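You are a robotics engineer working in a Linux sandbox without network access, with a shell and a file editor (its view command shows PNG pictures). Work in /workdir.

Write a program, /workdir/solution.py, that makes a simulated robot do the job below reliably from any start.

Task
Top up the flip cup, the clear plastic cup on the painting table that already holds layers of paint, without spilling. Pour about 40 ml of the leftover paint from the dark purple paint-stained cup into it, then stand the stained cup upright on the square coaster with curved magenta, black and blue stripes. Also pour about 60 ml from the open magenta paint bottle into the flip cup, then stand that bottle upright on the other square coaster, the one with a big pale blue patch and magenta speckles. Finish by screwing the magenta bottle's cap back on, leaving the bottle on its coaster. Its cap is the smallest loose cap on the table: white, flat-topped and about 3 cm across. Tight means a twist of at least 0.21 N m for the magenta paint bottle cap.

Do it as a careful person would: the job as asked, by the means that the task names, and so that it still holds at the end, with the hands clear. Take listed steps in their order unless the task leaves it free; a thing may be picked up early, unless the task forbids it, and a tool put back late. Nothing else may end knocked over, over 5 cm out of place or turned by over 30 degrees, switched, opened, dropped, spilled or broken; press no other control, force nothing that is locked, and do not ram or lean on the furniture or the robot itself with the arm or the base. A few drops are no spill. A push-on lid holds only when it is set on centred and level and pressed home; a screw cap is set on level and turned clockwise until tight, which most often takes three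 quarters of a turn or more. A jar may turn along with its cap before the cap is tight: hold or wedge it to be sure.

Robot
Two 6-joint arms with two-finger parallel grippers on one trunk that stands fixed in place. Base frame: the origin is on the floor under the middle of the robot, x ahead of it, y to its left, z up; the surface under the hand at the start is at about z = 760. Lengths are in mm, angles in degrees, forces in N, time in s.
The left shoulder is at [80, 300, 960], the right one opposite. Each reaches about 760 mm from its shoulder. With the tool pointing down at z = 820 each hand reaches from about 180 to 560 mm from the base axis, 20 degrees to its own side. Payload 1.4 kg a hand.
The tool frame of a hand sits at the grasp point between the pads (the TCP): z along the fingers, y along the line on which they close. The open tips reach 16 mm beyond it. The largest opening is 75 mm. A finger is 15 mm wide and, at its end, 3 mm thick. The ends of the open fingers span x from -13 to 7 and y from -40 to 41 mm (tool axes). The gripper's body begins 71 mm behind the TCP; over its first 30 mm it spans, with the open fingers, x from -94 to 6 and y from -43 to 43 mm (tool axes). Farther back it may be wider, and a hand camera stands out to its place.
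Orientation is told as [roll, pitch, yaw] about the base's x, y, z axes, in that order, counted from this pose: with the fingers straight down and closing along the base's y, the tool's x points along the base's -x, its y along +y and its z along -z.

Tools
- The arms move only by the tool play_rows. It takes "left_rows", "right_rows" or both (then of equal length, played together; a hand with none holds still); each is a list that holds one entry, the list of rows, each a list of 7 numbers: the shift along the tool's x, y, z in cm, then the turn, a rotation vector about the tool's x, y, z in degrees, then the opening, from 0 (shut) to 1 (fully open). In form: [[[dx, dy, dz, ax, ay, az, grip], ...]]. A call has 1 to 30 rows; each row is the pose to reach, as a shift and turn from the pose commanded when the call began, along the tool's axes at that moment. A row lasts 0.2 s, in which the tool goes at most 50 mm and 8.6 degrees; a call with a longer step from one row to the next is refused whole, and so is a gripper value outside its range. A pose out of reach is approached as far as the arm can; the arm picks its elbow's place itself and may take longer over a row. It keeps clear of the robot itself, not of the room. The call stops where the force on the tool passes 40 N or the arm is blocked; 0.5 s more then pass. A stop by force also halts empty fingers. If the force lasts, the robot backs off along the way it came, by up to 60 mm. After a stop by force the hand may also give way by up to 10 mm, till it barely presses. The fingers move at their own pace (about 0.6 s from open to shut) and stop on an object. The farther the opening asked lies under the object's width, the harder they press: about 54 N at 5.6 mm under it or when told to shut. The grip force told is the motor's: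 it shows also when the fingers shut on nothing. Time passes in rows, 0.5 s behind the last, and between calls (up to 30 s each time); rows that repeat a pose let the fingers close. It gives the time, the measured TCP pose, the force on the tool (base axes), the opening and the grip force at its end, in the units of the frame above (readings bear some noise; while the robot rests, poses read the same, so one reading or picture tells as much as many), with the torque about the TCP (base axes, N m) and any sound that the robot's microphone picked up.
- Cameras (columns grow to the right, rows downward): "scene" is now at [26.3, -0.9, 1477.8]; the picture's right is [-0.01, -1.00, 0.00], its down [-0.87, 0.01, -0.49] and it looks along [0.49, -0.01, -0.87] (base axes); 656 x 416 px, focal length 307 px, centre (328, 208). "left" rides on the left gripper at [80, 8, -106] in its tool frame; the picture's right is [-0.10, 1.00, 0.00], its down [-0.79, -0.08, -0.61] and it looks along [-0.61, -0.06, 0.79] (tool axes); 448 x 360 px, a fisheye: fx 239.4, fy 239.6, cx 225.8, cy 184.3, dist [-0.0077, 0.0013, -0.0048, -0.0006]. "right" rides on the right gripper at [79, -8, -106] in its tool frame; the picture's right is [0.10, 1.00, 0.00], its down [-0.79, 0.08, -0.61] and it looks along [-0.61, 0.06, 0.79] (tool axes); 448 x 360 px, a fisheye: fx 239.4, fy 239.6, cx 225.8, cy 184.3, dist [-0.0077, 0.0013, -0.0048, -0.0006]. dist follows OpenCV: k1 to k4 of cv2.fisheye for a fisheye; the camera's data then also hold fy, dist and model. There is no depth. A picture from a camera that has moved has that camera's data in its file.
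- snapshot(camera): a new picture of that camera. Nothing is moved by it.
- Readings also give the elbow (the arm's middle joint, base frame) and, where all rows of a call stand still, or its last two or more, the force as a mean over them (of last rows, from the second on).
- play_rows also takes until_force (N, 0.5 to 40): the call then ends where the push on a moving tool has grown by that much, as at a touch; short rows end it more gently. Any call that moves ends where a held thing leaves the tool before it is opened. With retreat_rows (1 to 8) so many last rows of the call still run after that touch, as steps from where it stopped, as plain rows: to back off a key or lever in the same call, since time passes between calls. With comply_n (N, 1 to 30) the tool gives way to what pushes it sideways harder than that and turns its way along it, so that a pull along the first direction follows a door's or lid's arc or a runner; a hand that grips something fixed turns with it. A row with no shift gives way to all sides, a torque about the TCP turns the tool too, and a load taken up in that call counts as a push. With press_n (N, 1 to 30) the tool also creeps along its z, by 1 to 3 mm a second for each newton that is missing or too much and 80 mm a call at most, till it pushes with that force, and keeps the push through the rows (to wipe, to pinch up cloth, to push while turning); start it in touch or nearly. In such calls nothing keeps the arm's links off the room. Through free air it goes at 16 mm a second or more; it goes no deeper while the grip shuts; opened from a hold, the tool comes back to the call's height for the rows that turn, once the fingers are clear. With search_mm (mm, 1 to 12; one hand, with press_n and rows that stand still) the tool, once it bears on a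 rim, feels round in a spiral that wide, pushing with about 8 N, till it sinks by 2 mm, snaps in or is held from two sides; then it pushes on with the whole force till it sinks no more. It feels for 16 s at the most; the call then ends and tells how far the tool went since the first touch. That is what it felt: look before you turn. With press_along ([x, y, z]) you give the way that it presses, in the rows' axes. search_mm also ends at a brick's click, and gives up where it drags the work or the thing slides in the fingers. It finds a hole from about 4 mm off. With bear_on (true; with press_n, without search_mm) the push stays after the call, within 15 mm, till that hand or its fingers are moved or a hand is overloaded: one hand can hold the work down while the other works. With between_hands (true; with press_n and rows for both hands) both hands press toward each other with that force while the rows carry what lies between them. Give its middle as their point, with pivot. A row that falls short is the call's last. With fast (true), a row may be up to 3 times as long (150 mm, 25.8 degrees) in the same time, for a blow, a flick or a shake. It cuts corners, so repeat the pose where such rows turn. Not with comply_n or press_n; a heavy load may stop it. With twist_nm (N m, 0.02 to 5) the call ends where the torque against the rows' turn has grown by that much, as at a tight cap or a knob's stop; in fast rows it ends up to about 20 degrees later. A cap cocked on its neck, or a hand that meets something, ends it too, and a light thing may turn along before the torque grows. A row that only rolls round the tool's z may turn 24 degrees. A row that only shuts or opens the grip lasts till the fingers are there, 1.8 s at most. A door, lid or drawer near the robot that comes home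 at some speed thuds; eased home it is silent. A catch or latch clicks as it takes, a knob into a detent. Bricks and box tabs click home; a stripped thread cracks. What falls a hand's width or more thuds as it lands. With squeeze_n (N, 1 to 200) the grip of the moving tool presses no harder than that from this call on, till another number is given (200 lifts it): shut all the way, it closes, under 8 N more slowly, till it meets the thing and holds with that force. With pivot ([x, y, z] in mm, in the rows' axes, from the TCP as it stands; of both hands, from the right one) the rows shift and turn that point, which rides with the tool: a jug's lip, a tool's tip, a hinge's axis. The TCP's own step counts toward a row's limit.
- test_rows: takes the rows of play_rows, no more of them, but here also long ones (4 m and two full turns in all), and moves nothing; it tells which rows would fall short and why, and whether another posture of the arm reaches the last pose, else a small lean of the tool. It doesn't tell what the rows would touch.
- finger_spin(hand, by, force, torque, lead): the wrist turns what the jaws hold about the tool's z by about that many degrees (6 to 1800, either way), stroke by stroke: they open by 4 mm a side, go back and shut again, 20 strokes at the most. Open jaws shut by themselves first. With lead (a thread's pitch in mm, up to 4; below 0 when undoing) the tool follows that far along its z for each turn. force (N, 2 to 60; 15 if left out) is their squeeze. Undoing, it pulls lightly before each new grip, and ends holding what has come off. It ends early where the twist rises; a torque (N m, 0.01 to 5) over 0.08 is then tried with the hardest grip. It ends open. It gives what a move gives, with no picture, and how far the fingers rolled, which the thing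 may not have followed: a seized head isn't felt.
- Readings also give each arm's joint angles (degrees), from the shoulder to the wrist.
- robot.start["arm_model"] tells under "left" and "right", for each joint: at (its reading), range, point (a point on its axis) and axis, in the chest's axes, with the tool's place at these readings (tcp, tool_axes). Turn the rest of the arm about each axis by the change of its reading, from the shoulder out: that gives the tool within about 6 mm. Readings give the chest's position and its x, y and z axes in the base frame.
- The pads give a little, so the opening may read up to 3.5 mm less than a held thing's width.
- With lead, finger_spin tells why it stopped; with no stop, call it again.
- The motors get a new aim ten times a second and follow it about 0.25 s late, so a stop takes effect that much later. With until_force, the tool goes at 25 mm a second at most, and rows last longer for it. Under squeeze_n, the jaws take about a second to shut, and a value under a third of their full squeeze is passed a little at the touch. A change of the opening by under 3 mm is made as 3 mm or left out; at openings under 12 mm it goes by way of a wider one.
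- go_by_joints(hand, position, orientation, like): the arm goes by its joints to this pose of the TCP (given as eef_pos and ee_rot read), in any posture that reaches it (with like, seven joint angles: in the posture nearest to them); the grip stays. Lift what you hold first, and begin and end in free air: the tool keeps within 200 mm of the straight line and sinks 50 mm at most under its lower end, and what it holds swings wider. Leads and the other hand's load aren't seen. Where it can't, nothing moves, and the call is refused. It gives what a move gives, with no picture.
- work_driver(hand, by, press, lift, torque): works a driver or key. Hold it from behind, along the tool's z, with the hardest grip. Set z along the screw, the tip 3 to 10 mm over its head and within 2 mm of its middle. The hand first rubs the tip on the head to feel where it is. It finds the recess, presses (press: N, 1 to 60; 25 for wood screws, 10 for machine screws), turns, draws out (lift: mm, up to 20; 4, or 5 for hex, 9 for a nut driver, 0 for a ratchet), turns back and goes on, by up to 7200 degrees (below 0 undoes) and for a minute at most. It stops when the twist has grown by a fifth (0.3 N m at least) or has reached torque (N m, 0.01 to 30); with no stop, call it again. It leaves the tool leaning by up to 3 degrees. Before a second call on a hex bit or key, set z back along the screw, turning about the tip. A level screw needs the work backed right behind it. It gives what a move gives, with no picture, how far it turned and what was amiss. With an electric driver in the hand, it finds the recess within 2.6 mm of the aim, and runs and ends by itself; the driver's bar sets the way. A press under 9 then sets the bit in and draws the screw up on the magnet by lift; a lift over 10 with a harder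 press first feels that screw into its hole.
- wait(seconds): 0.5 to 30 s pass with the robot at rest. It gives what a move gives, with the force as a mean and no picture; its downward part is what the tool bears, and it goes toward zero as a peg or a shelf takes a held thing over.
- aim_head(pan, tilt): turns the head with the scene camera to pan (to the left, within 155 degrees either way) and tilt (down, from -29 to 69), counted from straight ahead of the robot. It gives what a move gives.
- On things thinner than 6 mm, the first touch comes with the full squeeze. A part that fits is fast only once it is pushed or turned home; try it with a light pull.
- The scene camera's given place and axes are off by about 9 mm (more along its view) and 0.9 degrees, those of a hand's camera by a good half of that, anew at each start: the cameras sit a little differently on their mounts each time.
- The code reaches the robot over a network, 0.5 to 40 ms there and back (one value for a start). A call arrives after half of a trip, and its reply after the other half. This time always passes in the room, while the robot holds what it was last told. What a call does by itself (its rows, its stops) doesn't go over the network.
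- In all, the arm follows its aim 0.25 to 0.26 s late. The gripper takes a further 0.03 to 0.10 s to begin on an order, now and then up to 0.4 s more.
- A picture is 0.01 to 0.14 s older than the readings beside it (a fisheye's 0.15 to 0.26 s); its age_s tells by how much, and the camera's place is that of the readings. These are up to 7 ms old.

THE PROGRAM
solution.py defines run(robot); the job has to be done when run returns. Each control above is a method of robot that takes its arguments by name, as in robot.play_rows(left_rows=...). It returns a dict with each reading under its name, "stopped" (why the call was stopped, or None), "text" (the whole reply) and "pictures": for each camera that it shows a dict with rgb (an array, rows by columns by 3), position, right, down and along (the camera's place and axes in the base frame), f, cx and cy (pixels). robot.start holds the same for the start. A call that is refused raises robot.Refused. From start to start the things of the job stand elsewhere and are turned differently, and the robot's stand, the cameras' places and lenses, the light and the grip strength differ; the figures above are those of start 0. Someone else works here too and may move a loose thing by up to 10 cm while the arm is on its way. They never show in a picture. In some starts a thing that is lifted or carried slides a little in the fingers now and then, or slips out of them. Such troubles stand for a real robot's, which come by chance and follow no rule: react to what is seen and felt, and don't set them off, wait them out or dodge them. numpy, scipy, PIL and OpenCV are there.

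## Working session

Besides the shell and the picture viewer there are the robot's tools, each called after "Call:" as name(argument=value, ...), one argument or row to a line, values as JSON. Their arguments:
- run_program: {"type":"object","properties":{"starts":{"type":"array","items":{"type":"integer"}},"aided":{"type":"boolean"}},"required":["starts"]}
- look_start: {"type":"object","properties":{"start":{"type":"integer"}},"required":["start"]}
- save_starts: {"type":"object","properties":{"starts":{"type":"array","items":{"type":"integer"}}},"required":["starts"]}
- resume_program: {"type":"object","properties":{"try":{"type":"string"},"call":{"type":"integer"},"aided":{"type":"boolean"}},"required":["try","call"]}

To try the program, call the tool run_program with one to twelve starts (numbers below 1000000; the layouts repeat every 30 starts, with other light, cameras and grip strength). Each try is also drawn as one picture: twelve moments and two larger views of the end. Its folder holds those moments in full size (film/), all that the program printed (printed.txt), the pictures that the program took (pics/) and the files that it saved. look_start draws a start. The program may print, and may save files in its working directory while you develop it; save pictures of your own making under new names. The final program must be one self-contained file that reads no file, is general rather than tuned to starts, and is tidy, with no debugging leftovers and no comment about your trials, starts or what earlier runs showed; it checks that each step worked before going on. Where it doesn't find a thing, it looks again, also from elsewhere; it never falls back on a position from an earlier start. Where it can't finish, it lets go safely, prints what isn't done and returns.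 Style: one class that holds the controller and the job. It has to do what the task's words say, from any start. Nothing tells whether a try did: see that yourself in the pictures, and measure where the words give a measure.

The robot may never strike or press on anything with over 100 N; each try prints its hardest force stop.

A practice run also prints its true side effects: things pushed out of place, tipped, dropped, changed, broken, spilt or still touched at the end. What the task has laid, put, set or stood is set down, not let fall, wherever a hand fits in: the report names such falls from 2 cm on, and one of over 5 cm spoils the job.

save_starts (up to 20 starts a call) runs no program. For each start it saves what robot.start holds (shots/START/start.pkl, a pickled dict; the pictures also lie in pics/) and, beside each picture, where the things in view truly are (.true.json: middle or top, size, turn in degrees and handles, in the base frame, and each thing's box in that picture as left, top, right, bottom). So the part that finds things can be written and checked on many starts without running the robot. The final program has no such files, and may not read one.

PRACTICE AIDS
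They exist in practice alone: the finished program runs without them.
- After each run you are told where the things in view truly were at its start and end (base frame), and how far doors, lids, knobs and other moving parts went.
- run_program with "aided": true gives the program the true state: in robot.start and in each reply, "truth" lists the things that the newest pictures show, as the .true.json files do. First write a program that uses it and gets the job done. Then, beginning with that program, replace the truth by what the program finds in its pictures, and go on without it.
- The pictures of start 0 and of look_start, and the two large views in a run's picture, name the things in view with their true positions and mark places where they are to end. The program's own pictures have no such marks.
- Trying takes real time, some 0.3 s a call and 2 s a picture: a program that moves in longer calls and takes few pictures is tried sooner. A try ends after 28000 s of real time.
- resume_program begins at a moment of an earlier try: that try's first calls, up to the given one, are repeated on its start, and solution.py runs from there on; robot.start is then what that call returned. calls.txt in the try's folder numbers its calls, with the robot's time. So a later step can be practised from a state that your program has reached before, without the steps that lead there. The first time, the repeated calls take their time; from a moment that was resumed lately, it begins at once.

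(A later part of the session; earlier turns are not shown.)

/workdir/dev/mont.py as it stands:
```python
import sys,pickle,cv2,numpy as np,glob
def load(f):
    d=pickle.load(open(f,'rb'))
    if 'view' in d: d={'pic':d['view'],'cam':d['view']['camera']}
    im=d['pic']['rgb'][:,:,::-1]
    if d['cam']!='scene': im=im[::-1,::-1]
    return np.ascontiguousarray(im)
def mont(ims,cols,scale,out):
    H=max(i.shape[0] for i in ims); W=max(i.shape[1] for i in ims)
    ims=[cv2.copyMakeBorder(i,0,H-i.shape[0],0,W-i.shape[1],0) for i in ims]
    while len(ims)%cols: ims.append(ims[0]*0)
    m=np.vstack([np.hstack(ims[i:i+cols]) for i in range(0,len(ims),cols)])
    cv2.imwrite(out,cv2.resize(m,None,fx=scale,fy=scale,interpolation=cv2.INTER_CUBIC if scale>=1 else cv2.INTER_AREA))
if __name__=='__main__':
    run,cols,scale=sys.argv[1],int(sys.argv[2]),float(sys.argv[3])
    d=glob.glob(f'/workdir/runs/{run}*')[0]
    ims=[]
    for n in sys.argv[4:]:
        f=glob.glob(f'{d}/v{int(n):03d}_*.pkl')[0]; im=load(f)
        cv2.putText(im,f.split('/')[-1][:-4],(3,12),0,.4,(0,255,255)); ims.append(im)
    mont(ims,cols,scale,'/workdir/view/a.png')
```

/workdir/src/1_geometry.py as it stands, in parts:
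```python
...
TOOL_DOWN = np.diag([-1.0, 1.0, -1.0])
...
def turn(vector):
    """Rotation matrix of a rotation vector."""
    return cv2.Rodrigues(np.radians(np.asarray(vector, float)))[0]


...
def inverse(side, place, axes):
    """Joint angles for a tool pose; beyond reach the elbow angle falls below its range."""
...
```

```bash
cd /workdir/dev; python3 t83.py 040_start52 180 240; cat t83.py; ls /workdir; ls /workdir/tries 2>/dev/null | tail -20
```

```text
180 play_rows (2, array([-0.2, -0. ,  0.1, -0.4, -0.3,  0.1,  0. ])) [469.0, 29.1, 953.5] [ 34.3  41.4  57.2  53.8  67.3 -34. ] [34.3, 41.4, 0.0, 57.2, 53.8, 67.3, -34.0] [1.5, 1.1, 1.2]
181 play_rows (3, array([0., 0., 0., 0., 0., 0., 0.])) [473.2, 34.8, 949.3] [ 34.3  33.4  75.   34.5  66.7 -33.7] [34.3, 33.4, 0.0, 75.1, 34.4, 66.7, -33.7] [-4.2, -2.6, 8.5]
182 play_rows (3, array([-1.5, -0.2, -1.6,  0.4, -0.6, -0.3,  0. ])) [471.6, 34.6, 950.4] [ 34.4  34.5  72.3  37.8  66.6 -34. ] [34.4, 34.4, 0.0, 72.5, 37.6, 66.7, -33.9] [-7.6, -4.7, 3.7]
183 play_rows (7, array([-1. , -0.1, -2.5, -4.1,  8. ,  4. ,  0. ])) [464.1, 23.0, 951.1] [ 34.2  47.   46.5  64.7  67.8 -34.3] [34.2, 47.1, 0.0, 46.3, 64.8, 67.9, -34.3] [-9.7, -6.0, -3.7]
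184 play_rows (6, array([-3.3,  0.4, -3.8,  2.3, -6. , -2.2,  0. ])) [461.5, 23.3, 985.4] [ 34.1  45.1  42.7  67.9  67.1 -33.7] [34.1, 45.1, 0.0, 42.7, 67.9, 67.1, -33.6] [10.3, 6.1, 4.1]
185 play_rows (2, array([-0.3, -0.2,  0.4,  0.9, -1.2, -1.9,  0. ])) [464.4, 27.6, 984.4] [ 34.3  43.9  45.5  64.5  67.1 -33.9] [34.4, 44.0, 0.0, 45.3, 64.7, 67.1, -33.9] [9.8, 4.5, 4.5]
186 play_rows (1, array([-0.6, -0.5, -0.5,  1.3, -0.9, -0.6,  0. ])) [467.7, 28.3, 988.2] [ 34.3  43.8  44.9  64.2  67.3 -34.2] [34.3, 43.8, 0.0, 45.0, 64.2, 67.4, -34.1] [-2.8, -1.6, -4.3]
187 wait None [468.1, 28.4, 989.2] [ 34.3  43.7  44.9  64.1  67.4 -34.1] [34.3, 43.8, 0.0, 44.8, 64.2, 67.4, -34.1] [-0.5, -0.2, -1.8]
189 play_rows (1, array([ 1.3,  0.4,  0.6, -0.7,  1.5,  0.5,  0. ])) [463.9, 24.5, 981.6] [ 34.3  42.4  48.7  62.7  67.5 -34.6] [34.3, 42.5, 0.0, 48.6, 62.7, 67.5, -34.5] [10.8, 5.9, 4.1]
190 wait None [464.0, 24.3, 981.3] [ 34.3  42.5  48.5  62.8  67.5 -34.6] [34.3, 42.5, 0.0, 48.6, 62.7, 67.5, -34.6] [5.1, 3.3, 2.0]
192 play_rows (5, array([ 1.2,  0.2,  1.5, -0. ,  0.1,  0.9,  0. ])) [462.6, 22.9, 960.0] [ 34.3  41.3  55.3  57.7  67.7 -34.2] [34.3, 41.3, 0.0, 55.3, 57.7, 67.7, -34.2] [6.1, 4.4, 2.4]
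193 play_rows (1, array([-0.7, -0.1, -0.3,  0.2, -1.1, -0.9,  0. ])) [462.9, 24.1, 962.2] [ 34.4  41.3  54.9  57.9  67.8 -34.1] [34.3, 41.3, 0.0, 55.0, 57.8, 67.7, -34.1] [-2.5, -1.5, -3.7]
194 play_rows (1, array([ 0.8,  0.1,  0.6, -0.6,  0.3, -0.1,  0. ])) [463.5, 24.1, 959.6] [ 34.3  40.7  56.7  56.2  67.5 -34.4] [34.3, 40.7, 0.0, 56.7, 56.1, 67.5, -34.4] [6.4, 4.3, 1.4]
195 play_rows (1, array([ 0.8,  0. ,  0.9, -0.7,  1.4,  1.2,  0. ])) [460.2, 23.2, 957.2] [ 34.4  40.7  57.   56.7  67.6 -34.3] [34.4, 40.7, 0.0, 57.0, 56.7, 67.6, -34.4] [1.2, 0.9, 0.3]
196 play_rows (1, array([-0.4, -0.5, -0. ,  0.7, -1. , -0.1,  0. ])) [464.8, 24.5, 957.6] [ 34.2  41.   56.6  55.9  67.4 -34.1] [34.2, 40.9, 0.0, 56.8, 55.7, 67.4, -34.1] [-7.3, -4.6, -1.7]
197 play_rows (1, array([ 0.3,  0.3, -0. , -0.1,  1.2, -0.6,  0. ])) [463.3, 23.3, 956.9] [ 34.3  40.8  57.   56.1  67.8 -34.8] [34.3, 40.8, 0.0, 56.9, 56.2, 67.8, -34.7] [-6.2, -3.1, -2.0]
198 play_rows (1, array([-0.1,  0.2,  0. , -0.7, -0.4,  1.2,  0. ])) [462.7, 25.1, 958.1] [ 34.2  41.3  56.   56.8  67.1 -33.9] [34.2, 41.4, 0.0, 55.8, 56.8, 67.1, -33.8] [-5.8, -4.3, -1.8]
199 play_rows (2, array([-0.1, -0.2, -0.5,  1.5, -0.2, -1.6,  0. ])) [462.9, 23.5, 953.4] [ 34.4  40.9  57.6  55.6  67.9 -34.2] [34.4, 40.9, 0.0, 57.6, 55.6, 68.0, -34.2] [6.8, 4.1, 1.2]
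200 play_rows (2, array([ 0.1,  0. ,  0.3, -0.6, -0.6,  0. ,  0. ])) [462.8, 23.4, 951.4] [ 34.2  40.7  58.5  54.8  67.5 -34.5] [34.3, 40.7, 0.0, 58.5, 54.8, 67.5, -34.5] [4.8, 4.5, 0.5]
201 play_rows (2, array([ 0.6,  0. ,  0.9, -0.2,  0.9,  1.1,  0. ])) [462.2, 24.1, 945.0] [ 34.4  40.5  60.3  53.1  67.6 -34.2] [34.4, 40.6, 0.0, 60.1, 53.2, 67.6, -34.1] [4.7, 2.2, 1.2]
202 play_rows (2, array([ 0.5, -0.2,  0.5, -0.1,  0.4, -0.3,  0. ])) [464.3, 23.4, 944.3] [ 34.2  40.6  60.2  52.9  67.6 -34.2] [34.2, 40.7, 0.0, 60.2, 52.9, 67.6, -34.3] [-0.7, -0.3, 0.8]
203 play_rows (2, array([ 0.1,  0.3,  0.3, -0.4,  0.1, -0.3,  0. ])) [463.3, 24.3, 942.5] [ 34.3  40.5  60.7  52.5  67.6 -34.5] [34.3, 40.6, 0.0, 60.7, 52.5, 67.6, -34.4] [4.6, 3.4, 3.7]
204 play_rows (2, array([ 0.2, -0. ,  0.2, -0. ,  0.2,  0.8,  0. ])) [463.7, 23.9, 942.4] [ 34.2  40.7  60.5  52.6  67.5 -34.4] [34.3, 40.6, 0.0, 60.6, 52.6, 67.6, -34.4] [2.2, 1.5, 3.0]
205 play_rows (8, array([ 3.9,  1.1,  2.4, -3.9,  6.6,  2.7,  0. ])) [462.5, 24.1, 940.5] [ 34.3  40.5  61.2  52.2  67.3 -34.6] [34.3, 40.6, 0.0, 61.2, 52.3, 67.3, -34.6] [-2.7, -1.6, 10.3]
206 play_rows (15, array([ 0.2,  0.6,  0.6, 33.5,  2.2, 45.5,  0. ])) [460.1, 26.2, 939.3] [ 42.1  38.   65.7  47.  104.   19.2] [42.1, 38.0, 0.0, 65.8, 46.9, 104.0, 19.1] [-4.3, -4.2, 9.3]
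207 play_rows (2, array([-0.2, -0.2, -0.2,  0. , -0.7, -0.6,  0. ])) [460.1, 26.2, 939.5] [ 42.1  37.9  65.8  46.9 104.1  19.1] [42.1, 38.0, 0.0, 65.8, 46.8, 104.1, 19.1] [-1.9, -1.6, 9.5]
208 play_rows (3, array([0. , 0. , 0. , 0. , 0. , 0. , 0.6])) [461.8, 25.5, 922.6] [ 41.9  39.4  66.9  45.4 104.   20.1] [41.8, 39.4, 0.0, 66.9, 45.4, 104.0, 20.1] [1.9, 1.7, 6.3]
209 play_rows (15, array([ -0.8,  -0.3,  -1.2, -34. ,  -2.5, -46. ,   0.6])) [451.7, 6.2, 913.3] [ 34.1  42.9  61.3  56.7  69.7 -35.6] [34.2, 42.9, 0.0, 61.5, 56.6, 69.7, -35.5] [-3.2, -2.0, 1.6]
210 play_rows (6, array([-4.1, -0.1, -2.4,  2.6, -7.9, -2.1,  0.6])) [455.5, 27.6, 932.8] [ 34.7  41.6  60.8  53.3  66.5 -34. ] [34.8, 41.6, 0.0, 60.9, 53.1, 66.5, -34.0] [1.9, 0.9, -1.3]
211 play_rows (2, array([ 0.3, -1. , -0.7,  2.4,  0.3, -0.6,  0.6])) [460.5, 24.3, 938.0] [ 34.4  40.9  60.9  52.8  67.3 -34.6] [34.4, 40.9, 0.0, 60.9, 52.8, 67.3, -34.6] [1.0, 0.2, -0.9]
212 play_rows (1, array([-0.2, -0.1, -0.2,  0.7, -0.3,  0.6,  0.6])) [464.2, 24.7, 942.6] [ 34.4  40.3  61.3  51.7  67.9 -33.7] [34.4, 40.3, 0.0, 61.2, 51.7, 67.9, -33.8] [10.1, 6.0, 2.6]
213 play_rows (1, array([ 0.8,  0.3,  0.9, -1.9,  1.2, -0.2,  0.6])) [460.9, 24.7, 938.8] [ 34.5  40.4  61.7  52.   67.5 -34.5] [34.5, 40.4, 0.0, 61.8, 51.9, 67.5, -34.5] [-5.3, -3.4, -1.2]
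214 play_rows (6, array([0., 0., 0., 0., 0., 0., 0.])) [461.5, 23.5, 939.0] [ 34.3  40.4  61.7  52.1  67.4 -34.7] [34.3, 40.4, 0.0, 61.7, 52.1, 67.4, -34.7] [-2.1, -1.3, -0.5]
215 play_rows (15, array([-0.6,  0.7,  0.2, 32.7,  0.9, 46.5,  0. ])) [458.0, 24.9, 937.6] [ 41.8  38.1  65.7  47.6 102.8  19.4] [41.7, 38.2, 0.0, 65.6, 47.7, 102.8, 19.3] [2.9, 2.1, 0.3]
216 play_rows (8, array([ 4.8, -1.6,  3. ,  3.5,  9.2, -2.7,  0. ])) [458.4, 22.8, 935.8] [ 41.8  37.9  66.4  47.2 103.4  19.4] [41.8, 37.9, 0.0, 66.5, 47.0, 103.4, 19.4] [-1.2, 0.3, 9.9]
217 play_rows (3, array([0. , 0. , 0. , 0. , 0. , 0. , 0.6])) [458.1, 22.5, 922.4] [ 41.7  39.4  66.6  46.9 103.3  20.1] [41.7, 39.4, 0.0, 66.6, 46.9, 103.4, 20.1] [3.3, 1.9, 6.4]
218 play_rows (15, array([ -1.2,  -0.1,  -1. , -33.2,  -3.6, -46.3,   0.6])) [454.8, 13.3, 917.8] [ 34.2  42.3  62.1  54.4  68.4 -35.4] [34.2, 42.3, 0.0, 62.1, 54.4, 68.5, -35.3] [0.5, 0.1, 3.1]
219 play_rows (4, array([-3.3, -0.1, -2.2,  2.5, -5.5, -1.4,  0.6])) [455.5, 21.3, 927.3] [ 34.4  42.   61.   54.   67.1 -34.3] [34.4, 42.0, 0.0, 61.0, 54.0, 67.2, -34.3] [2.0, 0.7, -0.3]
220 play_rows (2, array([-0.7, -0.5, -0.7,  2.2, -1.2, -0.9,  0.6])) [459.9, 24.9, 935.7] [ 34.5  41.2  60.9  52.8  67.4 -34.1] [34.5, 41.2, 0.0, 60.9, 52.8, 67.4, -34.1] [3.1, 1.1, 0.2]
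221 play_rows (1, array([-0.2, -0.5, -0.5,  0.9, -0.6, -0.8,  0.6])) [464.4, 24.4, 942.8] [ 34.3  40.6  60.7  52.3  67.7 -34.3] [34.3, 40.6, 0.0, 60.7, 52.2, 67.7, -34.3] [5.1, 4.3, 0.4]
222 play_rows (1, array([ 0.1,  0.4,  0.2, -0.7,  0.1,  0.4,  0.6])) [462.4, 25.1, 942.0] [ 34.4  40.3  61.3  52.   67.6 -34.2] [34.5, 40.3, 0.0, 61.4, 51.9, 67.7, -34.1] [10.3, 6.1, 2.5]
223 play_rows (6, array([0., 0., 0., 0., 0., 0., 0.])) [462.1, 25.0, 941.7] [ 34.4  40.3  61.4  51.9  67.4 -34.1] [34.4, 40.3, 0.0, 61.5, 51.9, 67.4, -34.1] [1.4, 0.7, 0.2]
224 play_rows (15, array([ 0.4,  0.7,  1. , 32.2,  2.8, 46.1,  0. ])) [459.4, 24.6, 939.4] [ 41.9  37.9  65.8  47.3 103.5  19.2] [41.9, 37.8, 0.0, 65.9, 47.2, 103.5, 19.2] [-3.6, -4.6, -0.6]
225 play_rows (8, array([ 4.4, -1.5,  3. ,  3.5,  8.3, -2.5,  0. ])) [460.1, 22.3, 938.4] [ 41.7  38.   65.8  47.5 103.8  19. ] [41.7, 38.1, 0.0, 65.7, 47.5, 103.8, 19.0] [-2.0, -1.0, 11.1]
226 play_rows (3, array([0. , 0. , 0. , 0. , 0. , 0. , 0.6])) [460.1, 21.7, 922.1] [ 41.5  39.7  66.1  47.1 103.4  19.8] [41.5, 39.8, 0.0, 66.0, 47.2, 103.5, 19.8] [6.4, 6.3, 5.2]
227 play_rows (15, array([ -1.1,   0. ,  -1.1, -33.4,  -3.6, -46.2,   0.6])) [453.2, 10.7, 916.5] [ 34.2  42.3  62.   55.2  68.9 -35.6] [34.2, 42.4, 0.0, 62.0, 55.2, 68.9, -35.6] [-0.5, -1.8, 2.1]
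228 play_rows (5, array([-3.6, -0.2, -2.3,  2.5, -6.4, -1.3,  0.6])) [456.9, 25.3, 930.2] [ 34.6  41.7  61.2  52.9  67.2 -33.4] [34.6, 41.7, 0.0, 61.2, 52.9, 67.2, -33.5] [1.6, 0.5, -2.1]
229 play_rows (2, array([-0.4, -0.9, -1. ,  2.2, -0.7, -1.8,  0.6])) [462.6, 25.2, 939.2] [ 34.4  41.1  60.4  52.8  67.4 -34.5] [34.4, 41.2, 0.0, 60.4, 52.8, 67.4, -34.6] [-4.2, -2.3, -3.5]
230 play_rows (6, array([0., 0., 0., 0., 0., 0., 0.])) [462.3, 25.5, 939.5] [ 34.5  41.   60.5  52.7  67.5 -34.5] [34.5, 41.1, 0.0, 60.4, 52.8, 67.4, -34.6] [1.7, 0.6, -0.3]
231 play_rows (15, array([ 0.7,  1.1,  1.1, 31.7,  3.1, 46.8,  0. ])) [458.3, 24.3, 937.1] [ 41.8  37.4  67.1  46.3 103.   19.1] [41.8, 37.4, 0.0, 67.0, 46.3, 103.1, 19.1] [-0.4, -1.2, -0.3]
232 play_rows (8, array([ 4.5, -1.5,  3.1,  3.4,  8.2, -2.5,  0. ])) [459.0, 22.4, 935.5] [ 41.7  37.4  67.4  46.1 103.5  18.9] [41.7, 37.4, 0.0, 67.5, 46.1, 103.5, 18.9] [-1.4, -2.3, 9.5]
233 play_rows (3, array([0. , 0. , 0. , 0. , 0. , 0. , 0.6])) [457.5, 21.2, 923.4] [ 41.6  38.3  68.3  45.6 103.3  19.7] [41.6, 38.2, 0.0, 68.5, 45.4, 103.3, 19.7] [-1.9, -1.3, 5.5]
234 play_rows (15, array([ -1.2,  -0. ,  -0.8, -33.3,  -2.9, -46. ,   0.6])) [455.2, 13.1, 916.4] [ 34.2  42.7  61.5  54.9  68.6 -35.7] [34.2, 42.7, 0.0, 61.6, 54.8, 68.6, -35.6] [-5.5, -3.7, 1.4]
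235 play_rows (5, array([-3.3, -0.1, -2.4,  2.6, -5.9, -1.1,  0.6])) [456.1, 24.4, 928.3] [ 34.6  42.1  60.7  53.6  67.2 -33.4] [34.6, 42.2, 0.0, 60.7, 53.6, 67.1, -33.4] [-4.3, -2.2, -3.0]
236 play_rows (2, array([-0.2, -0.8, -0.9,  2.1, -0.7, -1.8,  0.6])) [461.4, 22.5, 936.5] [ 34.3  40.8  61.3  52.6  67.5 -34.6] [34.3, 40.9, 0.0, 61.2, 52.6, 67.5, -34.6] [-2.3, -1.0, -2.1]
237 play_rows (1, array([-0.8, -0. , -0.4,  0.6, -1. ,  0.2,  0.6])) [464.5, 26.4, 945.2] [ 34.4  41.   59.5  53.   67.6 -34.1] [34.5, 41.0, 0.0, 59.5, 53.0, 67.7, -34.1] [-4.0, -1.9, -3.0]
238 play_rows (1, array([ 0.9,  0.2,  0.4, -0.4,  0.8,  0.1,  0.6])) [460.0, 22.9, 937.3] [ 34.4  40.4  62.   52.1  67.7 -34.3] [34.4, 40.3, 0.0, 62.2, 52.0, 67.7, -34.2] [-2.2, -2.3, -2.9]
239 play_rows (6, array([0., 0., 0., 0., 0., 0., 0.])) [461.4, 21.8, 937.5] [ 34.3  40.2  62.2  51.8  67.9 -34.3] [34.3, 40.2, 0.0, 62.3, 51.8, 67.9, -34.3] [1.6, 1.4, 0.0]
240 play_rows (15, array([-0.2,  0.9,  1. , 31.3,  2.1, 46.2,  0. ])) [457.5, 22.3, 935.3] [39.  35.4 71.  42.4 89.5 -1.4] [39.0, 35.4, 0.0, 71.0, 42.4, 89.6, -1.5] [1.2, 1.1, 1.0]
from sv import *
f=open(f'../runs/{sys.argv[1]}/record.pkl','rb'); a0,a1=map(int,sys.argv[2:4])
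while True:
    try: n,tool,a,r=pickle.load(f)
    except EOFError: break
    if a0<=n<=a1 and 'right_eef_pos' in r:
        A=Rotation.from_euler('xyz',r['right_ee_rot'],degrees=True).as_matrix()@TOOL_DOWN
        R=np.array(a['right_rows'][0]) if 'right_rows' in a else None
        print(n,tool,None if R is None else (len(R),R[-1]),r['right_eef_pos'],inverse('right',np.array(r['right_eef_pos']),A),r['right_joint angles'] if 'right_joint angles' in r else [k for k in r if 'joint' in k],r['right_wrist_force'])
__pycache__
dev
pics
runs
shots
solution.py
src
start0
view
```

```bash
cd /workdir; cat src/5_handle.py; cat src/8_job.py; cat src/dbg.py
```

```text
    # ---- Taking and setting down ----

    @staticmethod
    def way_in(grasp, foot, azimuth):
        axes = attitude(azimuth, grasp.pitch, grasp.roll)
        return [(foot - back * heading(azimuth) + up * UP, axes) for back, up in grasp.way]

    def grasp_merit(self, side, name, grasp, azimuth):
        way = self.way_in(grasp, self.things[name], azimuth)
        return (self.merit(side, way, ignore=[name], width=75 * grasp.opening)
                - abs(azimuth - np.mean(grasp.azimuths)) / 1000)

    def reach_for(self, side, name, grasp, azimuth):
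        """Go in on a thing, looking on the way, and grip it; back out if that fails."""
        planned = self.things[name]
        self.arms[side].grip = grasp.opening
        self.travel(side, self.way_in(grasp, planned, azimuth)[0])
        for stage in range(len(grasp.way)):
            pose = self.way_in(grasp, self.things[name], azimuth)[stage]
            if self.glide(side, pose, 0.35):
                break
            self.settle(side, pose)
            if stage == len(grasp.way) - 1:
                continue
            view, known = self.look(side), self.things[name]
            foot, match = self.search(name, [view], known, 12)
            moved = np.linalg.norm(foot - planned) > 14
            if moved or match < (0.6 if stage else 0.9) * GOOD_MATCH[name]:
                break
            if name == 'bottle':
                foot = foot - heading(azimuth) * (heading(azimuth) @ (foot - known))
            if match >= 0.9 * GOOD_MATCH[name]:
                self.things[name] = foot
        else:
            self.set_grip(side, 0.0, squeeze_n=grasp.squeeze)
            if grasp.widths[0] < self.width(side) < grasp.widths[1]:
                return True
            self.set_grip(side, grasp.opening)
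        for pose in self.way_in(grasp, planned, azimuth)[:stage][::-1]:
            self.glide(side, pose)
        return False

    def grip(self, side, name, grasps, extra_merit=lambda pose: 0):
        """Find a thing where it stands and shut the fingers on it; return their azimuth."""
        for _ in range(4):
            self.glance()
            self.watch(side, name)
            choices = [(self.grasp_merit(side, name, grasp, azimuth), grasp, azimuth)
                       for grasp in grasps for azimuth in grasp.azimuths]
            choices = [(merit + extra_merit(self.way_in(grasp, self.things[name], azimuth)[-1]),
                        grasp, azimuth) for merit, grasp, azimuth in choices if merit > -8]
            for _, grasp, azimuth in sorted(choices, key=lambda choice: -choice[0])[:8]:
                if self.route(side, self.way_in(grasp, self.things[name], azimuth)[0]) is not None:
                    break
            else:
                raise RuntimeError(f'the {name} is out of reach')
            if self.reach_for(side, name, grasp, azimuth):
                return azimuth
        raise RuntimeError(f'the {name} could not be gripped')

    def take(self, side, name, grasp=None):
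        """Grip a thing and lift it, unless the hand holds it already."""
        arm = self.arms[side]
        if arm.held:
            return
        azimuth = self.grip(side, name, [grasp or GRASPS[name]])
        place, axes = self.pose(side)
        origin = self.things.pop(name)
        arm.held = SimpleNamespace(
            name=name, origin=origin, azimuth=azimuth, skin=skin(SHAPES[name]),
            foot=axes.T @ (origin - place) * [1, 0, 1], axes=axes.T @ turn([0, 0, azimuth]))
        if name in POURS:
            self.mark_hold(side)
        self.glide(side, (place + 70 * UP, axes))
        self.settle(side, (place + 70 * UP, axes), 4)

    def resting_pose(self, side, spot, azimuth):
        """The tool's pose that stands its load on a spot, leaned if the hand would touch first."""
        radius = SHAPES[self.arms[side].held.name][0, 1]
        for lean in range(15):
            place, axes = self.tool_pose(side, spot + radius * np.sin(np.radians(lean)) * UP,
                                         turn([0, 0, azimuth]) @ turn([0, lean, 0]))
            hand = hand_spheres(side, place, axes, self.width(side))
            lacking = TABLE - 2 - (hand[:, 2] - hand[:, 3]).min()
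            if lacking <= 0:
                return place, axes
        return place + lacking * UP, axes

    def set_down(self, side, spot, azimuth):
        """Lower the held thing till it stands, let go and draw back."""
        arm = self.arms[side]
        name = arm.held.name
        place, axes = self.resting_pose(side, spot, azimuth)
        self.glide(side, (place + 14 * UP, axes))
        self.settle(side, (place + 14 * UP, axes), 2)
        if self.has_slid(side):
            raise RuntimeError(f'the {name} has slid in the fingers')
        place, axes = self.resting_pose(side, spot, azimuth)
        for _ in range(9):
            height = self.pose(side)[0][2]
            self.glide(side, (np.r_[place[:2], height - 5], axes), 0.15)
            if self.bears(side) or self.pose(side)[0][2] > height - 2 and height < place[2] + 8:
                break
        self.relax(side)
        self.things[name], arm.held = np.r_[self.held_pose(side)[0][:2], spot[2]], None
        self.release(side)

    def relax(self, side):
        """Bring the command back to where the tool is, so that it presses on nothing."""
        arm = self.arms[side]
        self.send(side, [pose for step in straight(arm.aim, self.read_pose(side))
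                         for pose in (step, step)])
        arm.lag = np.zeros(6)

    def release(self, side, distance=70):
        """Open the fingers and draw them back from what stands between them."""
        self.set_grip(side, 1.0)
        self.glide(side, self.drawn_back(self.pose(side), distance), 0.35)

    @staticmethod
    def drawn_back(pose, distance=70):
        place, axes = pose
        if axes[2, 2] < -0.85:
            return place + 45 * UP, axes
        return place - distance * axes[:, 2] * [1, 1, 0] / np.hypot(*axes[:2, 2]) + 6 * UP, axes

    def stand_on(self, side, name, coaster):
        """Stand a thing on a coaster, watched by the other hand."""
        watcher, azimuths = OTHER[side], GRASPS[name].azimuths

        def top():
            return self.things[coaster] + COASTER_SHAPE[-1, 0] * UP

        def poses(azimuth):
            place, axes = self.resting_pose(side, top(), azimuth)
            descent = [(place + rise * UP, axes) for rise in (115, 45, 0)]
            return descent + [self.drawn_back((place, axes))]

        self.take(side, name)
        self.glance()
        self.has_slid(side)
        for _ in range(4):
            planned = self.things[coaster]
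            azimuth = max(azimuths, key=lambda azimuth: self.merit(
                side, poses(azimuth)[1:], ignore=[coaster], other=(), width=75)
                - abs(azimuth - np.mean(azimuths)) / 1000)
            high, low = poses(azimuth)[:2]
            self.watch(watcher, coaster, busy=poses(azimuth) + [self.pose(side)])
            if np.linalg.norm(self.things[coaster] - planned) > 15:
                continue
            self.travel(side, low)
            if self.has_slid(side):
                continue
            view = self.look(watcher)
            self.check_hold(side, [view, self.look('scene')])
            seen = self.find(coaster, [view])
            if not seen:
                self.glide(side, high)
                seen = self.find(coaster, [self.look(watcher)])
            if seen and np.linalg.norm(self.things[coaster] - planned) < 15:
                break
        else:
            raise RuntimeError(f'the {name} or the {coaster} does not stay in place')
        self.set_down(side, top(), azimuth)
        if not self.stands_on(name, coaster, [self.look(watcher), self.look('scene')]):
            raise RuntimeError(f'the {name} is not seen standing on the {coaster}')
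        self.go_home()

    def stands_on(self, name, coaster, views):
        """Whether a thing is seen upright and near the middle of a coaster."""
        seen = self.find(name, views)
        foot, match = self.search(coaster, views, self.things[coaster], MOVED_BY + 20)
        if match >= GOOD_MATCH[coaster] + 0.07 and np.linalg.norm(foot - self.things[coaster]) > 20:
            self.things[coaster] = foot
        return seen and np.linalg.norm((self.things[name] - self.things[coaster])[:2]) < 22

    def go_home(self):
        """Take the empty hands out of the way, the higher one first."""
        for side in sorted(SIGN, key=lambda side: -self.pose(side)[0][2]):
            away = np.linalg.norm(self.pose(side)[0] - self.home(side)[0])
            if not self.arms[side].held and away > 30:
                self.travel(side, self.home(side))

    # ---- The job ----

    def inspect(self):
        """See that all is as asked, and stand anew what has left its coaster."""
        self.clear_hands()
        for side, name, coaster in PLACINGS:
            if self.arms[side].held or not (
                    self.stands_on(name, coaster, [self.look('scene')])
                    or self.stands_on(name, coaster, [self.watch(side, name), self.look('scene')])):
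                self.stand_on(side, name, coaster)
        self.go_home()

    def let_go(self):
        """Put what the hands still carry back where it was taken from, and clear them."""
        for side, arm in self.arms.items():
            held = arm.held
            if held:
                self.has_slid(side)
                place, axes = self.resting_pose(side, held.origin, held.azimuth)
                self.travel(side, (place + 45 * UP, axes))
                self.set_down(side, held.origin, held.azimuth)
        self.clear_hands()

    def attempt(self, text, step, tries=4):
        """Try a step till it works, watching from elsewhere each time; tell whether it did."""
        for self.failures in range(tries):
            try:
                if self.failures:
                    self.clear_hands()
                step()
                return True
            except Exception as trouble:
                print(f'Trouble in {text}: {trouble}')
        return False

    def run(self):
        steps = [('finding the things', self.survey)]
        for side, name, coaster in PLACINGS:
            steps += [(f'pouring from the {name}', partial(self.pour, side, name)),
                      (f'standing the {name} on the {coaster}',
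                       partial(self.stand_on, side, name, coaster))]
        steps += [('screwing the cap on', self.close_bottle), ('the final check', self.inspect)]
        for index, (text, step) in enumerate(steps):
            if not self.attempt(text, step):
                self.attempt('letting go', self.let_go, 2)
                print('Not done:', '; '.join(text for text, _ in steps[index:]))
                return
        print('The job is done.')


def run(robot):
    PaintJob(robot).run()

import pickle, traceback, copy, time
NAMES={'cup':'paint stained cup','flip cup':'flip cup','striped coaster':'magenta and black coaster','bottle':'magenta paint bottle','pale coaster':'pale blue and magenta coaster','cap':'magenta paint bottle cap'}
class Dbg(PaintJob):
    n=0; calls=0
    def log(self,*a): print(f"[{self.calls} {self.reading['time_s']:.0f}]",*a,file=self.f,flush=True)
    def call(self,tool,**a):
        r=super().call(tool,**a); self.calls+=1
        with open('record.pkl','ab') as f: pickle.dump((self.calls,tool,a,{k:v for k,v in r.items() if k not in('pictures','text')}),f)
        for t in r.get('truth') or []: self.T[t['name']]=t; self.fresh[t['name']]=self.calls
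        extra=[l for l in r['text'].split('\n') if not l.startswith(('left_','right_','chest','head','time','left joints allow','right joints allow','taken','stops so far')) and l.strip()]
        if extra or r['stopped']: self.log('>>',tool,extra or r['stopped'])
        return r
    def save(self,v,tag):
        d=dict(vars(v)); d['edges']={}; d['open']=np.packbits(v.open>.5) if hasattr(v,'open') else None; d.pop('cloth',0)
        v.n=self.n
        pickle.dump({'view':d,'T':dict(self.T),'things':dict(self.things),'held':{s:(a.held,self.pose(s),self.width(s)) for s,a in self.arms.items()},'t':self.reading['time_s'],'off':self.off},open(f'v{self.n:03d}_{v.camera}_{tag}.pkl','wb')); self.n+=1
    def look(self,c):
        v=super().look(c); self.save(v,'look')
        if c!='scene' and self.things and not v.registered: self.log('unregistered',v.n,c)
        return v
    def heldtruth(self):
        for s,a in self.arms.items():
            if a.held and self.fresh.get(NAMES[a.held.name],-9)>=self.calls-2:
                t=self.T[NAMES[a.held.name]]; f,A=self.held_pose(s); c=f+A[:,2]*{'cup':62,'bottle':85,'cap':8.5}[a.held.name]
                return 'err',c-t['centre']-self.off,'tilt',round(np.degrees(np.arccos(min(A[2,2],1))),1),t['tilt'],'w',self.width(s)
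        return ()
    def check_hold(self,side,views):
        h=self.arms[side].held; f,A=h.foot.copy(),h.axes.copy(); b=self.heldtruth(); super().check_hold(side,views)
        self.log('  hold',h.name,[v.n for v in views],np.array(_last[0][2:])*10,*b,*(('=>',*self.heldtruth()[:4],'d',h.foot-f,round(turn_vector(h.axes@A.T)[1],1)) if (h.foot!=f).any() else ()))
    def has_slid(self,side):
        h=self.arms[side].held; f=h.foot.copy(); r=super().has_slid(side)
        if h.name!='cap':
            self.save(self.snap,'own'); self.log('  own',self.snap.n,_sl[0][0][:2],np.array([*_sl[0][1:],h.match])*10,*(('CHANGED',r) if (h.foot!=f).any() else ()),*self.heldtruth())
        return r
    def mark_hold(self,side):
        super().mark_hold(side); h=self.arms[side].held; self.save(self.snap,'mark'); self.log('  mark',self.snap.n,(h.seen[0]-h.foot)@h.axes,turn_vector(h.axes.T@h.seen[1]),round(h.match,2),*self.heldtruth())
    def rel(self):
        c,b=self.T.get(NAMES['cap']),self.T.get(NAMES['bottle'])
        return ('true rel',np.array(c['centre'])-b['centre']-[0,0,93.5],'tilts',c['tilt'],b['tilt']) if c and b else ()
    def find_mouth(self,g):
        m=super().find_mouth(g); self.log('  mouth',m,'d',m-g,'rel',self.held_pose('right')[0]-m,*self.rel()); return m
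    def lower_cap(self,m,az):
        h=super().lower_cap(m,az); self.log('  lowered',self.held_pose('right')[0]-m,self.reading['right_wrist_force'],*self.rel()); return h
    def swivel(self,foot,az,**k):
        r=super().swivel(foot,az,**k); self.log('  swivel',az,round(r[0],1),bool(r[1]),self.held_pose('right')[0]-foot,self.reading['right_wrist_force'],self.reading['right_ft_torque'],self.width('right'),*self.rel(),[self.T[NAMES[k]]['yaw'] for k in('cap','bottle') if self.T]); return r
    def err(self,name,foot):
        t=self.T.get(NAMES[name]); return (foot-t['centre']-self.off)[:2] if t else foot
    def search(self,name,views,centre,reach):
        foot,m=super().search(name,views,centre,reach)
        if reach!=10 or m<GOOD_MATCH[name]: self.log('search',name,[getattr(v,'n','?') for v in views],reach,self.err(name,foot),round(float(m),2))
        return foot,m
    def survey(self):
        super().survey()
        if self.T: self.off=np.r_[np.mean([self.err(k,f) for k,f in self.things.items()],0),0]
        self.log('off',self.off,self.calibration[:6])
        for s in SIGN: self.log(s,*[self.calibration[PART[s]][k] for k in(OFFSET,SHIFT,MOUNT)])
    def snapshot(self,c):
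        self.snap=super().snapshot(c); return self.snap
    def read_gauge(self,side,gauge):
        super().read_gauge(side,gauge); self.save(self.snap,'pour'); x=self.arms[side]
        self.log('  pour',self.snap.n,np.array([self.level,10*_lv[0][1],gauge.unsure,gauge.swell]),round(np.degrees(np.arccos(self.held_pose(side)[1][2,2])),1),self.T[NAMES[x.held.name]]['tilt'] if self.T else '')
    def pursue(self,side,path):
        if self.things and path is not None: self.log('pursue',side,self.true_skeleton(side,path[-1])[1],path[-1].round(),len(path))
        return super().pursue(side,path)
    def send(self,side,poses,**o):
        r=super().send(side,poses,**o)
        if sys._getframe(1).f_code.co_name in('prove_twist','feel_for_neck'): self.log('  twist',round(self.cap_azimuth(),1),self.reading['right_ft_torque'],self.reading['right_wrist_force'],self.held_pose('right')[0],*self.rel(),[self.T[NAMES[k]]['yaw'] for k in('cap','bottle') if self.T])
        return r
    def attempt(self,text,step,tries=3):
        def s():
            try: step()
            except Exception: self.log(traceback.format_exc(limit=-4)); raise
        return super().attempt(text,s,tries)
import sys
_last=[0]; _fit=fit_pose; _lv=[0]; _pl=paint_level
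def paint_level(*a): _lv[0]=_pl(*a); return _lv[0]
_sl=[0]; _ss=search_slip
def search_slip(*a): _sl[0]=_ss(*a); return _sl[0]
def fit_pose(*a): _last[0]=_fit(*a); return _last[0]
def _wrap(name):
    def f(self,*a,**k):
        self.log('==',name,*[x for x in a if isinstance(x,(str,int,float,np.integer))])
        if name in CHECK:
            d={k:v for k,v in vars(self).items() if k not in('robot','f','snap')}; d['reading']={k:v for k,v in d['reading'].items() if k!='pictures'}; d['scene']=copy.copy(d['scene']); d['scene'].edges={}
            pickle.dump(d,open(f'state{self.calls:03d}_{name}.pkl','wb'))
        t=time.process_time(); r=getattr(PaintJob,name)(self,*a,**k)
        if r is not None and not isinstance(r,SimpleNamespace): self.log('  ->',name,r,f'{time.process_time()-t:.0f}s')
        return r
    setattr(Dbg,name,f)
CHECK=('pour','stand_on','close_bottle','steady_bottle','seat_cap','screw')
for _n in('take','pour','stand_on','set_down','reach_for','close_bottle','seat_cap','screw','plan_pour','steady_bottle','release','dose','inspect','stands_on','let_go'):
    if hasattr(PaintJob,_n): _wrap(_n)
STATE=None
def experiment(j): j.run()
def run(robot):
    np.set_printoptions(precision=1,suppress=True,linewidth=170)
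    if STATE:
        j=Dbg.__new__(Dbg); vars(j).update(pickle.load(open(STATE,'rb'))); j.robot=robot; j.reading.update(robot.start)
    else:
        j=Dbg(robot); j.T={}; j.fresh={}; j.off=np.zeros(3)
    j.f=open('log.txt','w')
    import builtins; globals()['print']=lambda *a,**k:(builtins.print(*a,**k),k or j.log('PRINT',*a))
    try: experiment(j)
    except Exception: j.log(traceback.format_exc()); print(traceback.format_exc()[-400:])
```

```bash
cd /workdir/dev; cat > t84.py <<'E'
from sv import *
np.set_printoptions(precision=1,suppress=True,linewidth=200)
f=open(f'../runs/{sys.argv[1]}/record.pkl','rb'); a0,a1=map(int,sys.argv[2:4])
aim=None
while True:
    try: n,tool,a,r=pickle.load(f)
    except EOFError: break
    if 'right_eef_pos' not in r: continue
    A=Rotation.from_euler('xyz',r['right_ee_rot'],degrees=True).as_matrix()@TOOL_DOWN; P=np.array(r['right_eef_pos'])
    if aim is None: aim=(np.array([398,-300,884.4]),TOOL_DOWN) if 'right_rows' in a else (P,A)
    if tool=='play_rows' and 'right_rows' in a:
        R=np.array(a['right_rows'][0])[-1]
        aim=(aim[0]+aim[1]@R[:3]*10,aim[1]@turn(R[3:6]))
        if r['stopped'] or 'press_n' in a: aim=(P,A)
        if a0<=n<=a1: print(n,len(a['right_rows'][0]),R[6],[k for k in a if k!='right_rows'],bool(r['stopped']),P,'aim-P',aim[0]-P,'sag',inverse('right',*aim)-inverse('right',P,A),r['right_wrist_force'])
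E
export OMP_NUM_THREADS=1; python3 t84.py 040_start52 1 240 | awk 'NR%4==0' | cut -c1-190; grep -n "JOINT_FRICTION =" ../src/*.py; grep -n "== seat_cap\|== screw" ../runs/036_*/log.txt ../runs/040*/log.txt
```

```text
33 8 1.0 [] False [ 525.4 -202.   993.4] aim-P [ 5.  -1.9 -0.6] sag [-0.3  0.6 -0.6 -0.6  0.1 -0.5] [-5.6, -0.1, -1.0]
48 5 1.0 [] False [ 484.7 -192.3  873.4] aim-P [ 3.7  2.8 -0.9] sag [ 0.2  0.6 -0.6 -0.4 -0.2 -0.3] [-8.8, -3.1, -0.7]
58 1 1.0 [] False [ 590.1 -141.4  846.4] aim-P [ -5.    0.1 -10.5] sag [ 0.1  0.6  0.5  0.4 -0.   0.3] [-2.8, 0.0, 2.0]
71 24 0.0 [] False [468.6  34.6 897.6] aim-P [ 5.1  4.4 13.5] sag [-0.  -0.2 -0.2 -3.   0.2  0.2] [1.1, 0.2, 0.4]
81 2 0.0 [] False [475.   39.  854.7] aim-P [ 6.1  7.6 13.7] sag [ 0.1 -0.  -1.1 -1.8  0.2  0.2] [-2.6, -4.4, -0.2]
85 9 1.0 [] False [410.3  14.4 858.1] aim-P [-0.2  1.9  6.3] sag [ 0.4 -0.6  0.1 -0.6  0.7 -0.1] [2.7, 2.5, -2.9]
103 1 0.75 [] False [ 417.1 -119.1  850.7] aim-P [-1.1  2.5  4.8] sag [ 0.3 -0.8 -0.1  0.5 -0.1  0.2] [1.6, 0.7, -1.3]
111 8 0.0 [] False [ 417.1 -117.6  841.3] aim-P [2.1 2.4 7.6] sag [ 0.3 -0.9 -0.4  0.4  0.4  0.3] [-0.4, -0.3, -2.2]
136 1 0.0 [] False [463.9  25.4 986.6] aim-P [ 0.3  0.3 -2.2] sag [-0.   0.2  0.1 -0.2 -0.2 -0.1] [-1.3, -0.8, -1.1]
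142 1 0.0 [] False [467.1  30.  984. ] aim-P [ 1.8 -0.1 -3.4] sag [-0.1  1.  -1.1  0.5  0.1 -0.1] [2.4, 0.6, 0.8]
148 1 0.0 [] False [465.5  28.9 960.8] aim-P [1.7 0.6 2.3] sag [-0.1  0.4 -1.1  0.5 -0.1  0. ] [3.1, 1.6, 2.0]
152 1 0.0 [] False [465.9  27.2 956.6] aim-P [0.5 2.2 0.7] sag [ 0.3  0.4 -0.8  0.2  0.4  0.4] [-10.2, -6.5, -4.3]
156 2 0.0 [] False [466.9  27.8 954.7] aim-P [ 0.8 -0.3  2.8] sag [ 0.  -0.4  0.2 -0.3  0.4  0.4] [-1.6, -0.3, -0.8]
160 4 0.0 [] False [466.3  27.6 988.6] aim-P [ 0.3  1.7 -2.9] sag [-0.   0.7 -0.7  0.2 -0.4  0.2] [-8.6, -4.1, -3.7]
168 1 0.0 [] False [466.7  28.3 962.3] aim-P [ 2.5 -1.8  6.9] sag [-0.2 -0.6 -0.3  0.1  0.2 -0.1] [5.9, 4.0, 1.4]
172 1 0.0 [] False [466.6  28.7 958.7] aim-P [-0.  -0.   4.8] sag [ 0.1 -0.9  0.7 -0.6  0.2  0.1] [2.3, 1.2, 0.1]
176 1 0.0 [] False [467.9  26.9 957.8] aim-P [ 1.5  1.2 -3.5] sag [ 0.1  0.6 -0.3 -0.2  0.1  0.1] [3.4, 1.0, 1.8]
180 2 0.0 [] False [469.   29.1 953.5] aim-P [ 0.2 -0.7  0. ] sag [-0.1 -0.1  0.1 -0.  -0.  -0.1] [1.5, 1.1, 1.2]
184 6 0.0 [] False [461.5  23.3 985.4] aim-P [ 6.2  8.1 60.7] sag [ 0.1 -6.5  0.6 -4.6 -0.9  0.5] [10.3, 6.1, 4.1]
192 5 0.0 [] False [462.6  22.9 960. ] aim-P [ 8.8  9.3 60.6] sag [ 0.1 -6.5  0.7 -4.8 -0.4  0.7] [6.1, 4.4, 2.4]
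196 1 0.0 [] False [464.8  24.5 957.6] aim-P [13.3 10.5 51.7] sag [-0.2 -4.6 -0.5 -4.6 -0.9  0.4] [-7.3, -4.6, -1.7]
200 2 0.0 [] False [462.8  23.4 951.4] aim-P [11.6 10.  58.6] sag [-0.1 -5.7 -0.2 -4.4 -0.9  0. ] [4.8, 4.5, 0.5]
204 2 0.0 [] False [463.7  23.9 942.4] aim-P [12.6 11.3 43.8] sag [ 0.1 -3.8 -0.7 -3.9 -0.5  0.6] [2.2, 1.5, 3.0]
208 3 0.58 [] False [461.8  25.5 922.6] aim-P [-1.7  0.7 16.7] sag [ 0.3 -1.4 -1.2  1.5 -0.  -0.9] [1.9, 1.7, 6.3]
212 1 0.58 [] False [464.2  24.7 942.6] aim-P [13.1  9.8 60.2] sag [-0.1 -5.7 -0.4 -4.3 -0.6  0.3] [10.1, 6.0, 2.6]
216 8 0.0 [] False [458.4  22.8 935.8] aim-P [-0.4  2.1  1.8] sag [ 0.   0.2 -0.7  0.4 -0.6 -0. ] [-1.2, 0.3, 9.9]
220 2 0.58 [] False [459.9  24.9 935.7] aim-P [13.1 13.  63.7] sag [ 0.3 -5.8 -1.  -4.1 -0.2  0.5] [3.1, 1.1, 0.2]
224 15 0.0 ['twist_nm'] False [459.4  24.6 939.4] aim-P [ 9.3 16.9 51.4] sag [ 0.6 -4.4 -1.1 -3.7 -0.2  0.8] [-3.6, -4.6, -0.6]
228 5 0.58 [] False [456.9  25.3 930.2] aim-P [11.9 16.1 62.9] sag [ 0.3 -5.5 -1.5 -3.8 -1.2  0.3] [1.6, 0.5, -2.1]
232 8 0.0 [] False [459.   22.4 935.5] aim-P [-0.7  1.9  1.6] sag [ 0.1 -0.  -0.3  0.2 -0.4  0.2] [-1.4, -2.3, 9.5]
236 2 0.58 [] False [461.4  22.5 936.5] aim-P [13.7 10.8 61. ] sag [ 0.  -5.6 -0.9 -3.9 -0.4  0. ] [-2.3, -1.0, -2.1]
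240 15 0.0 ['twist_nm'] True [457.5  22.3 935.3] aim-P [0. 0. 0.] sag [0. 0. 0. 0. 0. 0.] [1.2, 1.1, 1.0]
../src/1_geometry.py:26:JOINT_FRICTION = np.array([0.17, 0.66, 0.38, 0.27, 0.32, 0.3])
../runs/036_start32/log.txt:262:[406 384] == seat_cap 112
../runs/036_start32/log.txt:271:[428 411] == screw 112 32
../runs/036_start44/log.txt:265:[391 390] == seat_cap 112
../runs/036_start44/log.txt:279:[435 435] == screw 112 32
../runs/036_start46/log.txt:262:[427 409] == seat_cap 88
../runs/036_start46/log.txt:271:[459 441] == screw 88 16
../runs/036_start49/log.txt:255:[401 382] == seat_cap 112
../runs/036_start49/log.txt:269:[451 430] == screw 112 32
../runs/040_start52/log.txt:81:[132 197] == seat_cap 72
../runs/040_start52/log.txt:102:[205 286] == screw 72 16
```

```bash
cd /workdir/dev; export OMP_NUM_THREADS=1; python3 t84.py 040_start52 238 300 | cut -c1-190; grep -l "search_mm\|feel" ../runs/*/log.txt | head; grep -n "BEARING =" ../src/*.py; grep -c "search_mm" ../runs/0[23]*/calls.txt ../runs/04*/calls.txt | grep -v ":0"
```

```text
238 1 0.58 [] False [460.   22.9 937.3] aim-P [13.6 10.2 59.5] sag [-0.  -5.9 -0.1 -4.6 -0.4  0.2] [-2.2, -2.3, -2.9]
239 6 0.0 ['squeeze_n'] False [461.4  21.8 937.5] aim-P [12.2 11.3 59.3] sag [ 0.  -5.8 -0.2 -4.3 -0.7  0.2] [1.6, 1.4, 0.0]
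240 15 0.0 ['twist_nm'] True [457.5  22.3 935.3] aim-P [0. 0. 0.] sag [0. 0. 0. 0. 0. 0.] [1.2, 1.1, 1.0]
242 6 0.0 ['squeeze_n'] False [457.2  22.7 935.3] aim-P [ 0.3 -0.4  0. ] sag [-0.1 -0.   0.   0.  -0.2 -0.2] [0.7, 0.3, -0.8]
243 2 0.0 [] False [457.2  22.7 935.3] aim-P [ 0.2 -0.3 -0. ] sag [-0.  -0.   0.  -0.   0.2  0.4] [-0.6, 0.5, -0.2]
244 2 0.0 [] False [457.1  22.8 935.4] aim-P [ 0.3 -0.4 -0.1] sag [ 0.  -0.   0.  -0.   0.5  0.8] [0.4, -1.3, 0.5]
245 2 0.0 [] False [457.2  22.7 935.4] aim-P [ 0.1 -0.2 -0.1] sag [ 0.1 -0.   0.  -0.   0.9  1.3] [0.7, 0.0, 0.0]
246 2 0.0 [] False [457.2  22.6 935.6] aim-P [ 0.1 -0.1 -0.3] sag [ 0.2  0.   0.1 -0.1  1.1  1.8] [4.9, 2.9, 0.7]
247 2 0.0 [] False [457.   22.8 935.4] aim-P [ 0.2 -0.2 -0.1] sag [ 0.2  0.  -0.  -0.   1.2  2.1] [0.2, -1.5, 0.5]
248 2 0.0 [] False [456.9  22.8 935.4] aim-P [ 0.3 -0.1 -0.1] sag [ 0.2  0.  -0.   0.   1.3  2.1] [-0.6, -1.1, 0.8]
249 2 0.0 [] False [456.7  22.8 935.4] aim-P [ 0.5 -0.1 -0.1] sag [ 0.2  0.1 -0.1  0.   1.3  2.2] [0.6, -1.3, -0.4]
250 2 0.0 [] False [456.5  22.9 935.4] aim-P [ 0.6 -0.1 -0.1] sag [ 0.2  0.1 -0.2  0.1  1.3  2.3] [-1.6, -3.1, 0.1]
251 2 0.0 [] False [456.   22.9 935.3] aim-P [ 1.1 -0.1 -0. ] sag [ 0.1  0.1 -0.1 -0.   1.2  2.2] [-1.4, -1.8, 0.1]
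252 2 0.0 [] False [455.3  22.8 935.6] aim-P [ 1.7  0.1 -0.3] sag [ 0.1  0.2 -0.1 -0.2  1.2  2.1] [-3.1, -4.4, 0.2]
253 2 0.0 [] False [455.2  22.8 935.5] aim-P [ 1.8  0.2 -0.2] sag [ 0.2  0.2 -0.2 -0.1  1.6  2.5] [0.1, -2.5, 0.2]
254 2 0.0 [] False [455.   22.8 935.5] aim-P [ 1.9  0.2 -0.2] sag [ 0.1  0.3 -0.3 -0.1  1.3  2.3] [4.0, 2.1, 1.5]
255 2 0.0 [] False [455.1  22.7 935.4] aim-P [ 1.8  0.4 -0.1] sag [ 0.1  0.2 -0.3 -0.1  1.1  2. ] [-2.4, -3.3, -0.9]
256 2 0.0 [] False [454.9  22.8 935.5] aim-P [ 1.9  0.4 -0.2] sag [ 0.1  0.3 -0.3 -0.1  1.4  2.3] [-1.9, -2.5, 1.6]
257 2 0.0 [] False [454.9  22.7 935.5] aim-P [ 1.9  0.5 -0.2] sag [ 0.2  0.3 -0.4 -0.1  1.5  2.4] [-2.7, -4.3, -0.4]
258 2 0.0 [] False [454.6  22.4 935.6] aim-P [ 0.3  0.3 -0.1] sag [-0.   0.1 -0.2  0.1  0.1  0.3] [2.2, 1.2, 1.2]
259 3 1.0 [] False [458.4  18.8 936.4] aim-P [-3.5  3.9 -0.9] sag [ 0.5  0.1 -0.1  0.2 -0.2  0.6] [3.1, 1.0, 1.9]
260 7 1.0 [] False [411.  -4. 941.] aim-P [-1.6  0.7  3.7] sag [ 0.1 -1.   0.9 -0.8 -0.2  0.3] [6.6, 4.8, 1.5]
262 15 1.0 [] False [ 352.3 -339.4 1010.8] aim-P [-3.3 -0.9  2.3] sag [-0.4 -0.8  0.3  0.3 -0.3 -0.2] [3.3, -0.1, 1.2]
../src/1_geometry.py:65:BEARING = 15
```

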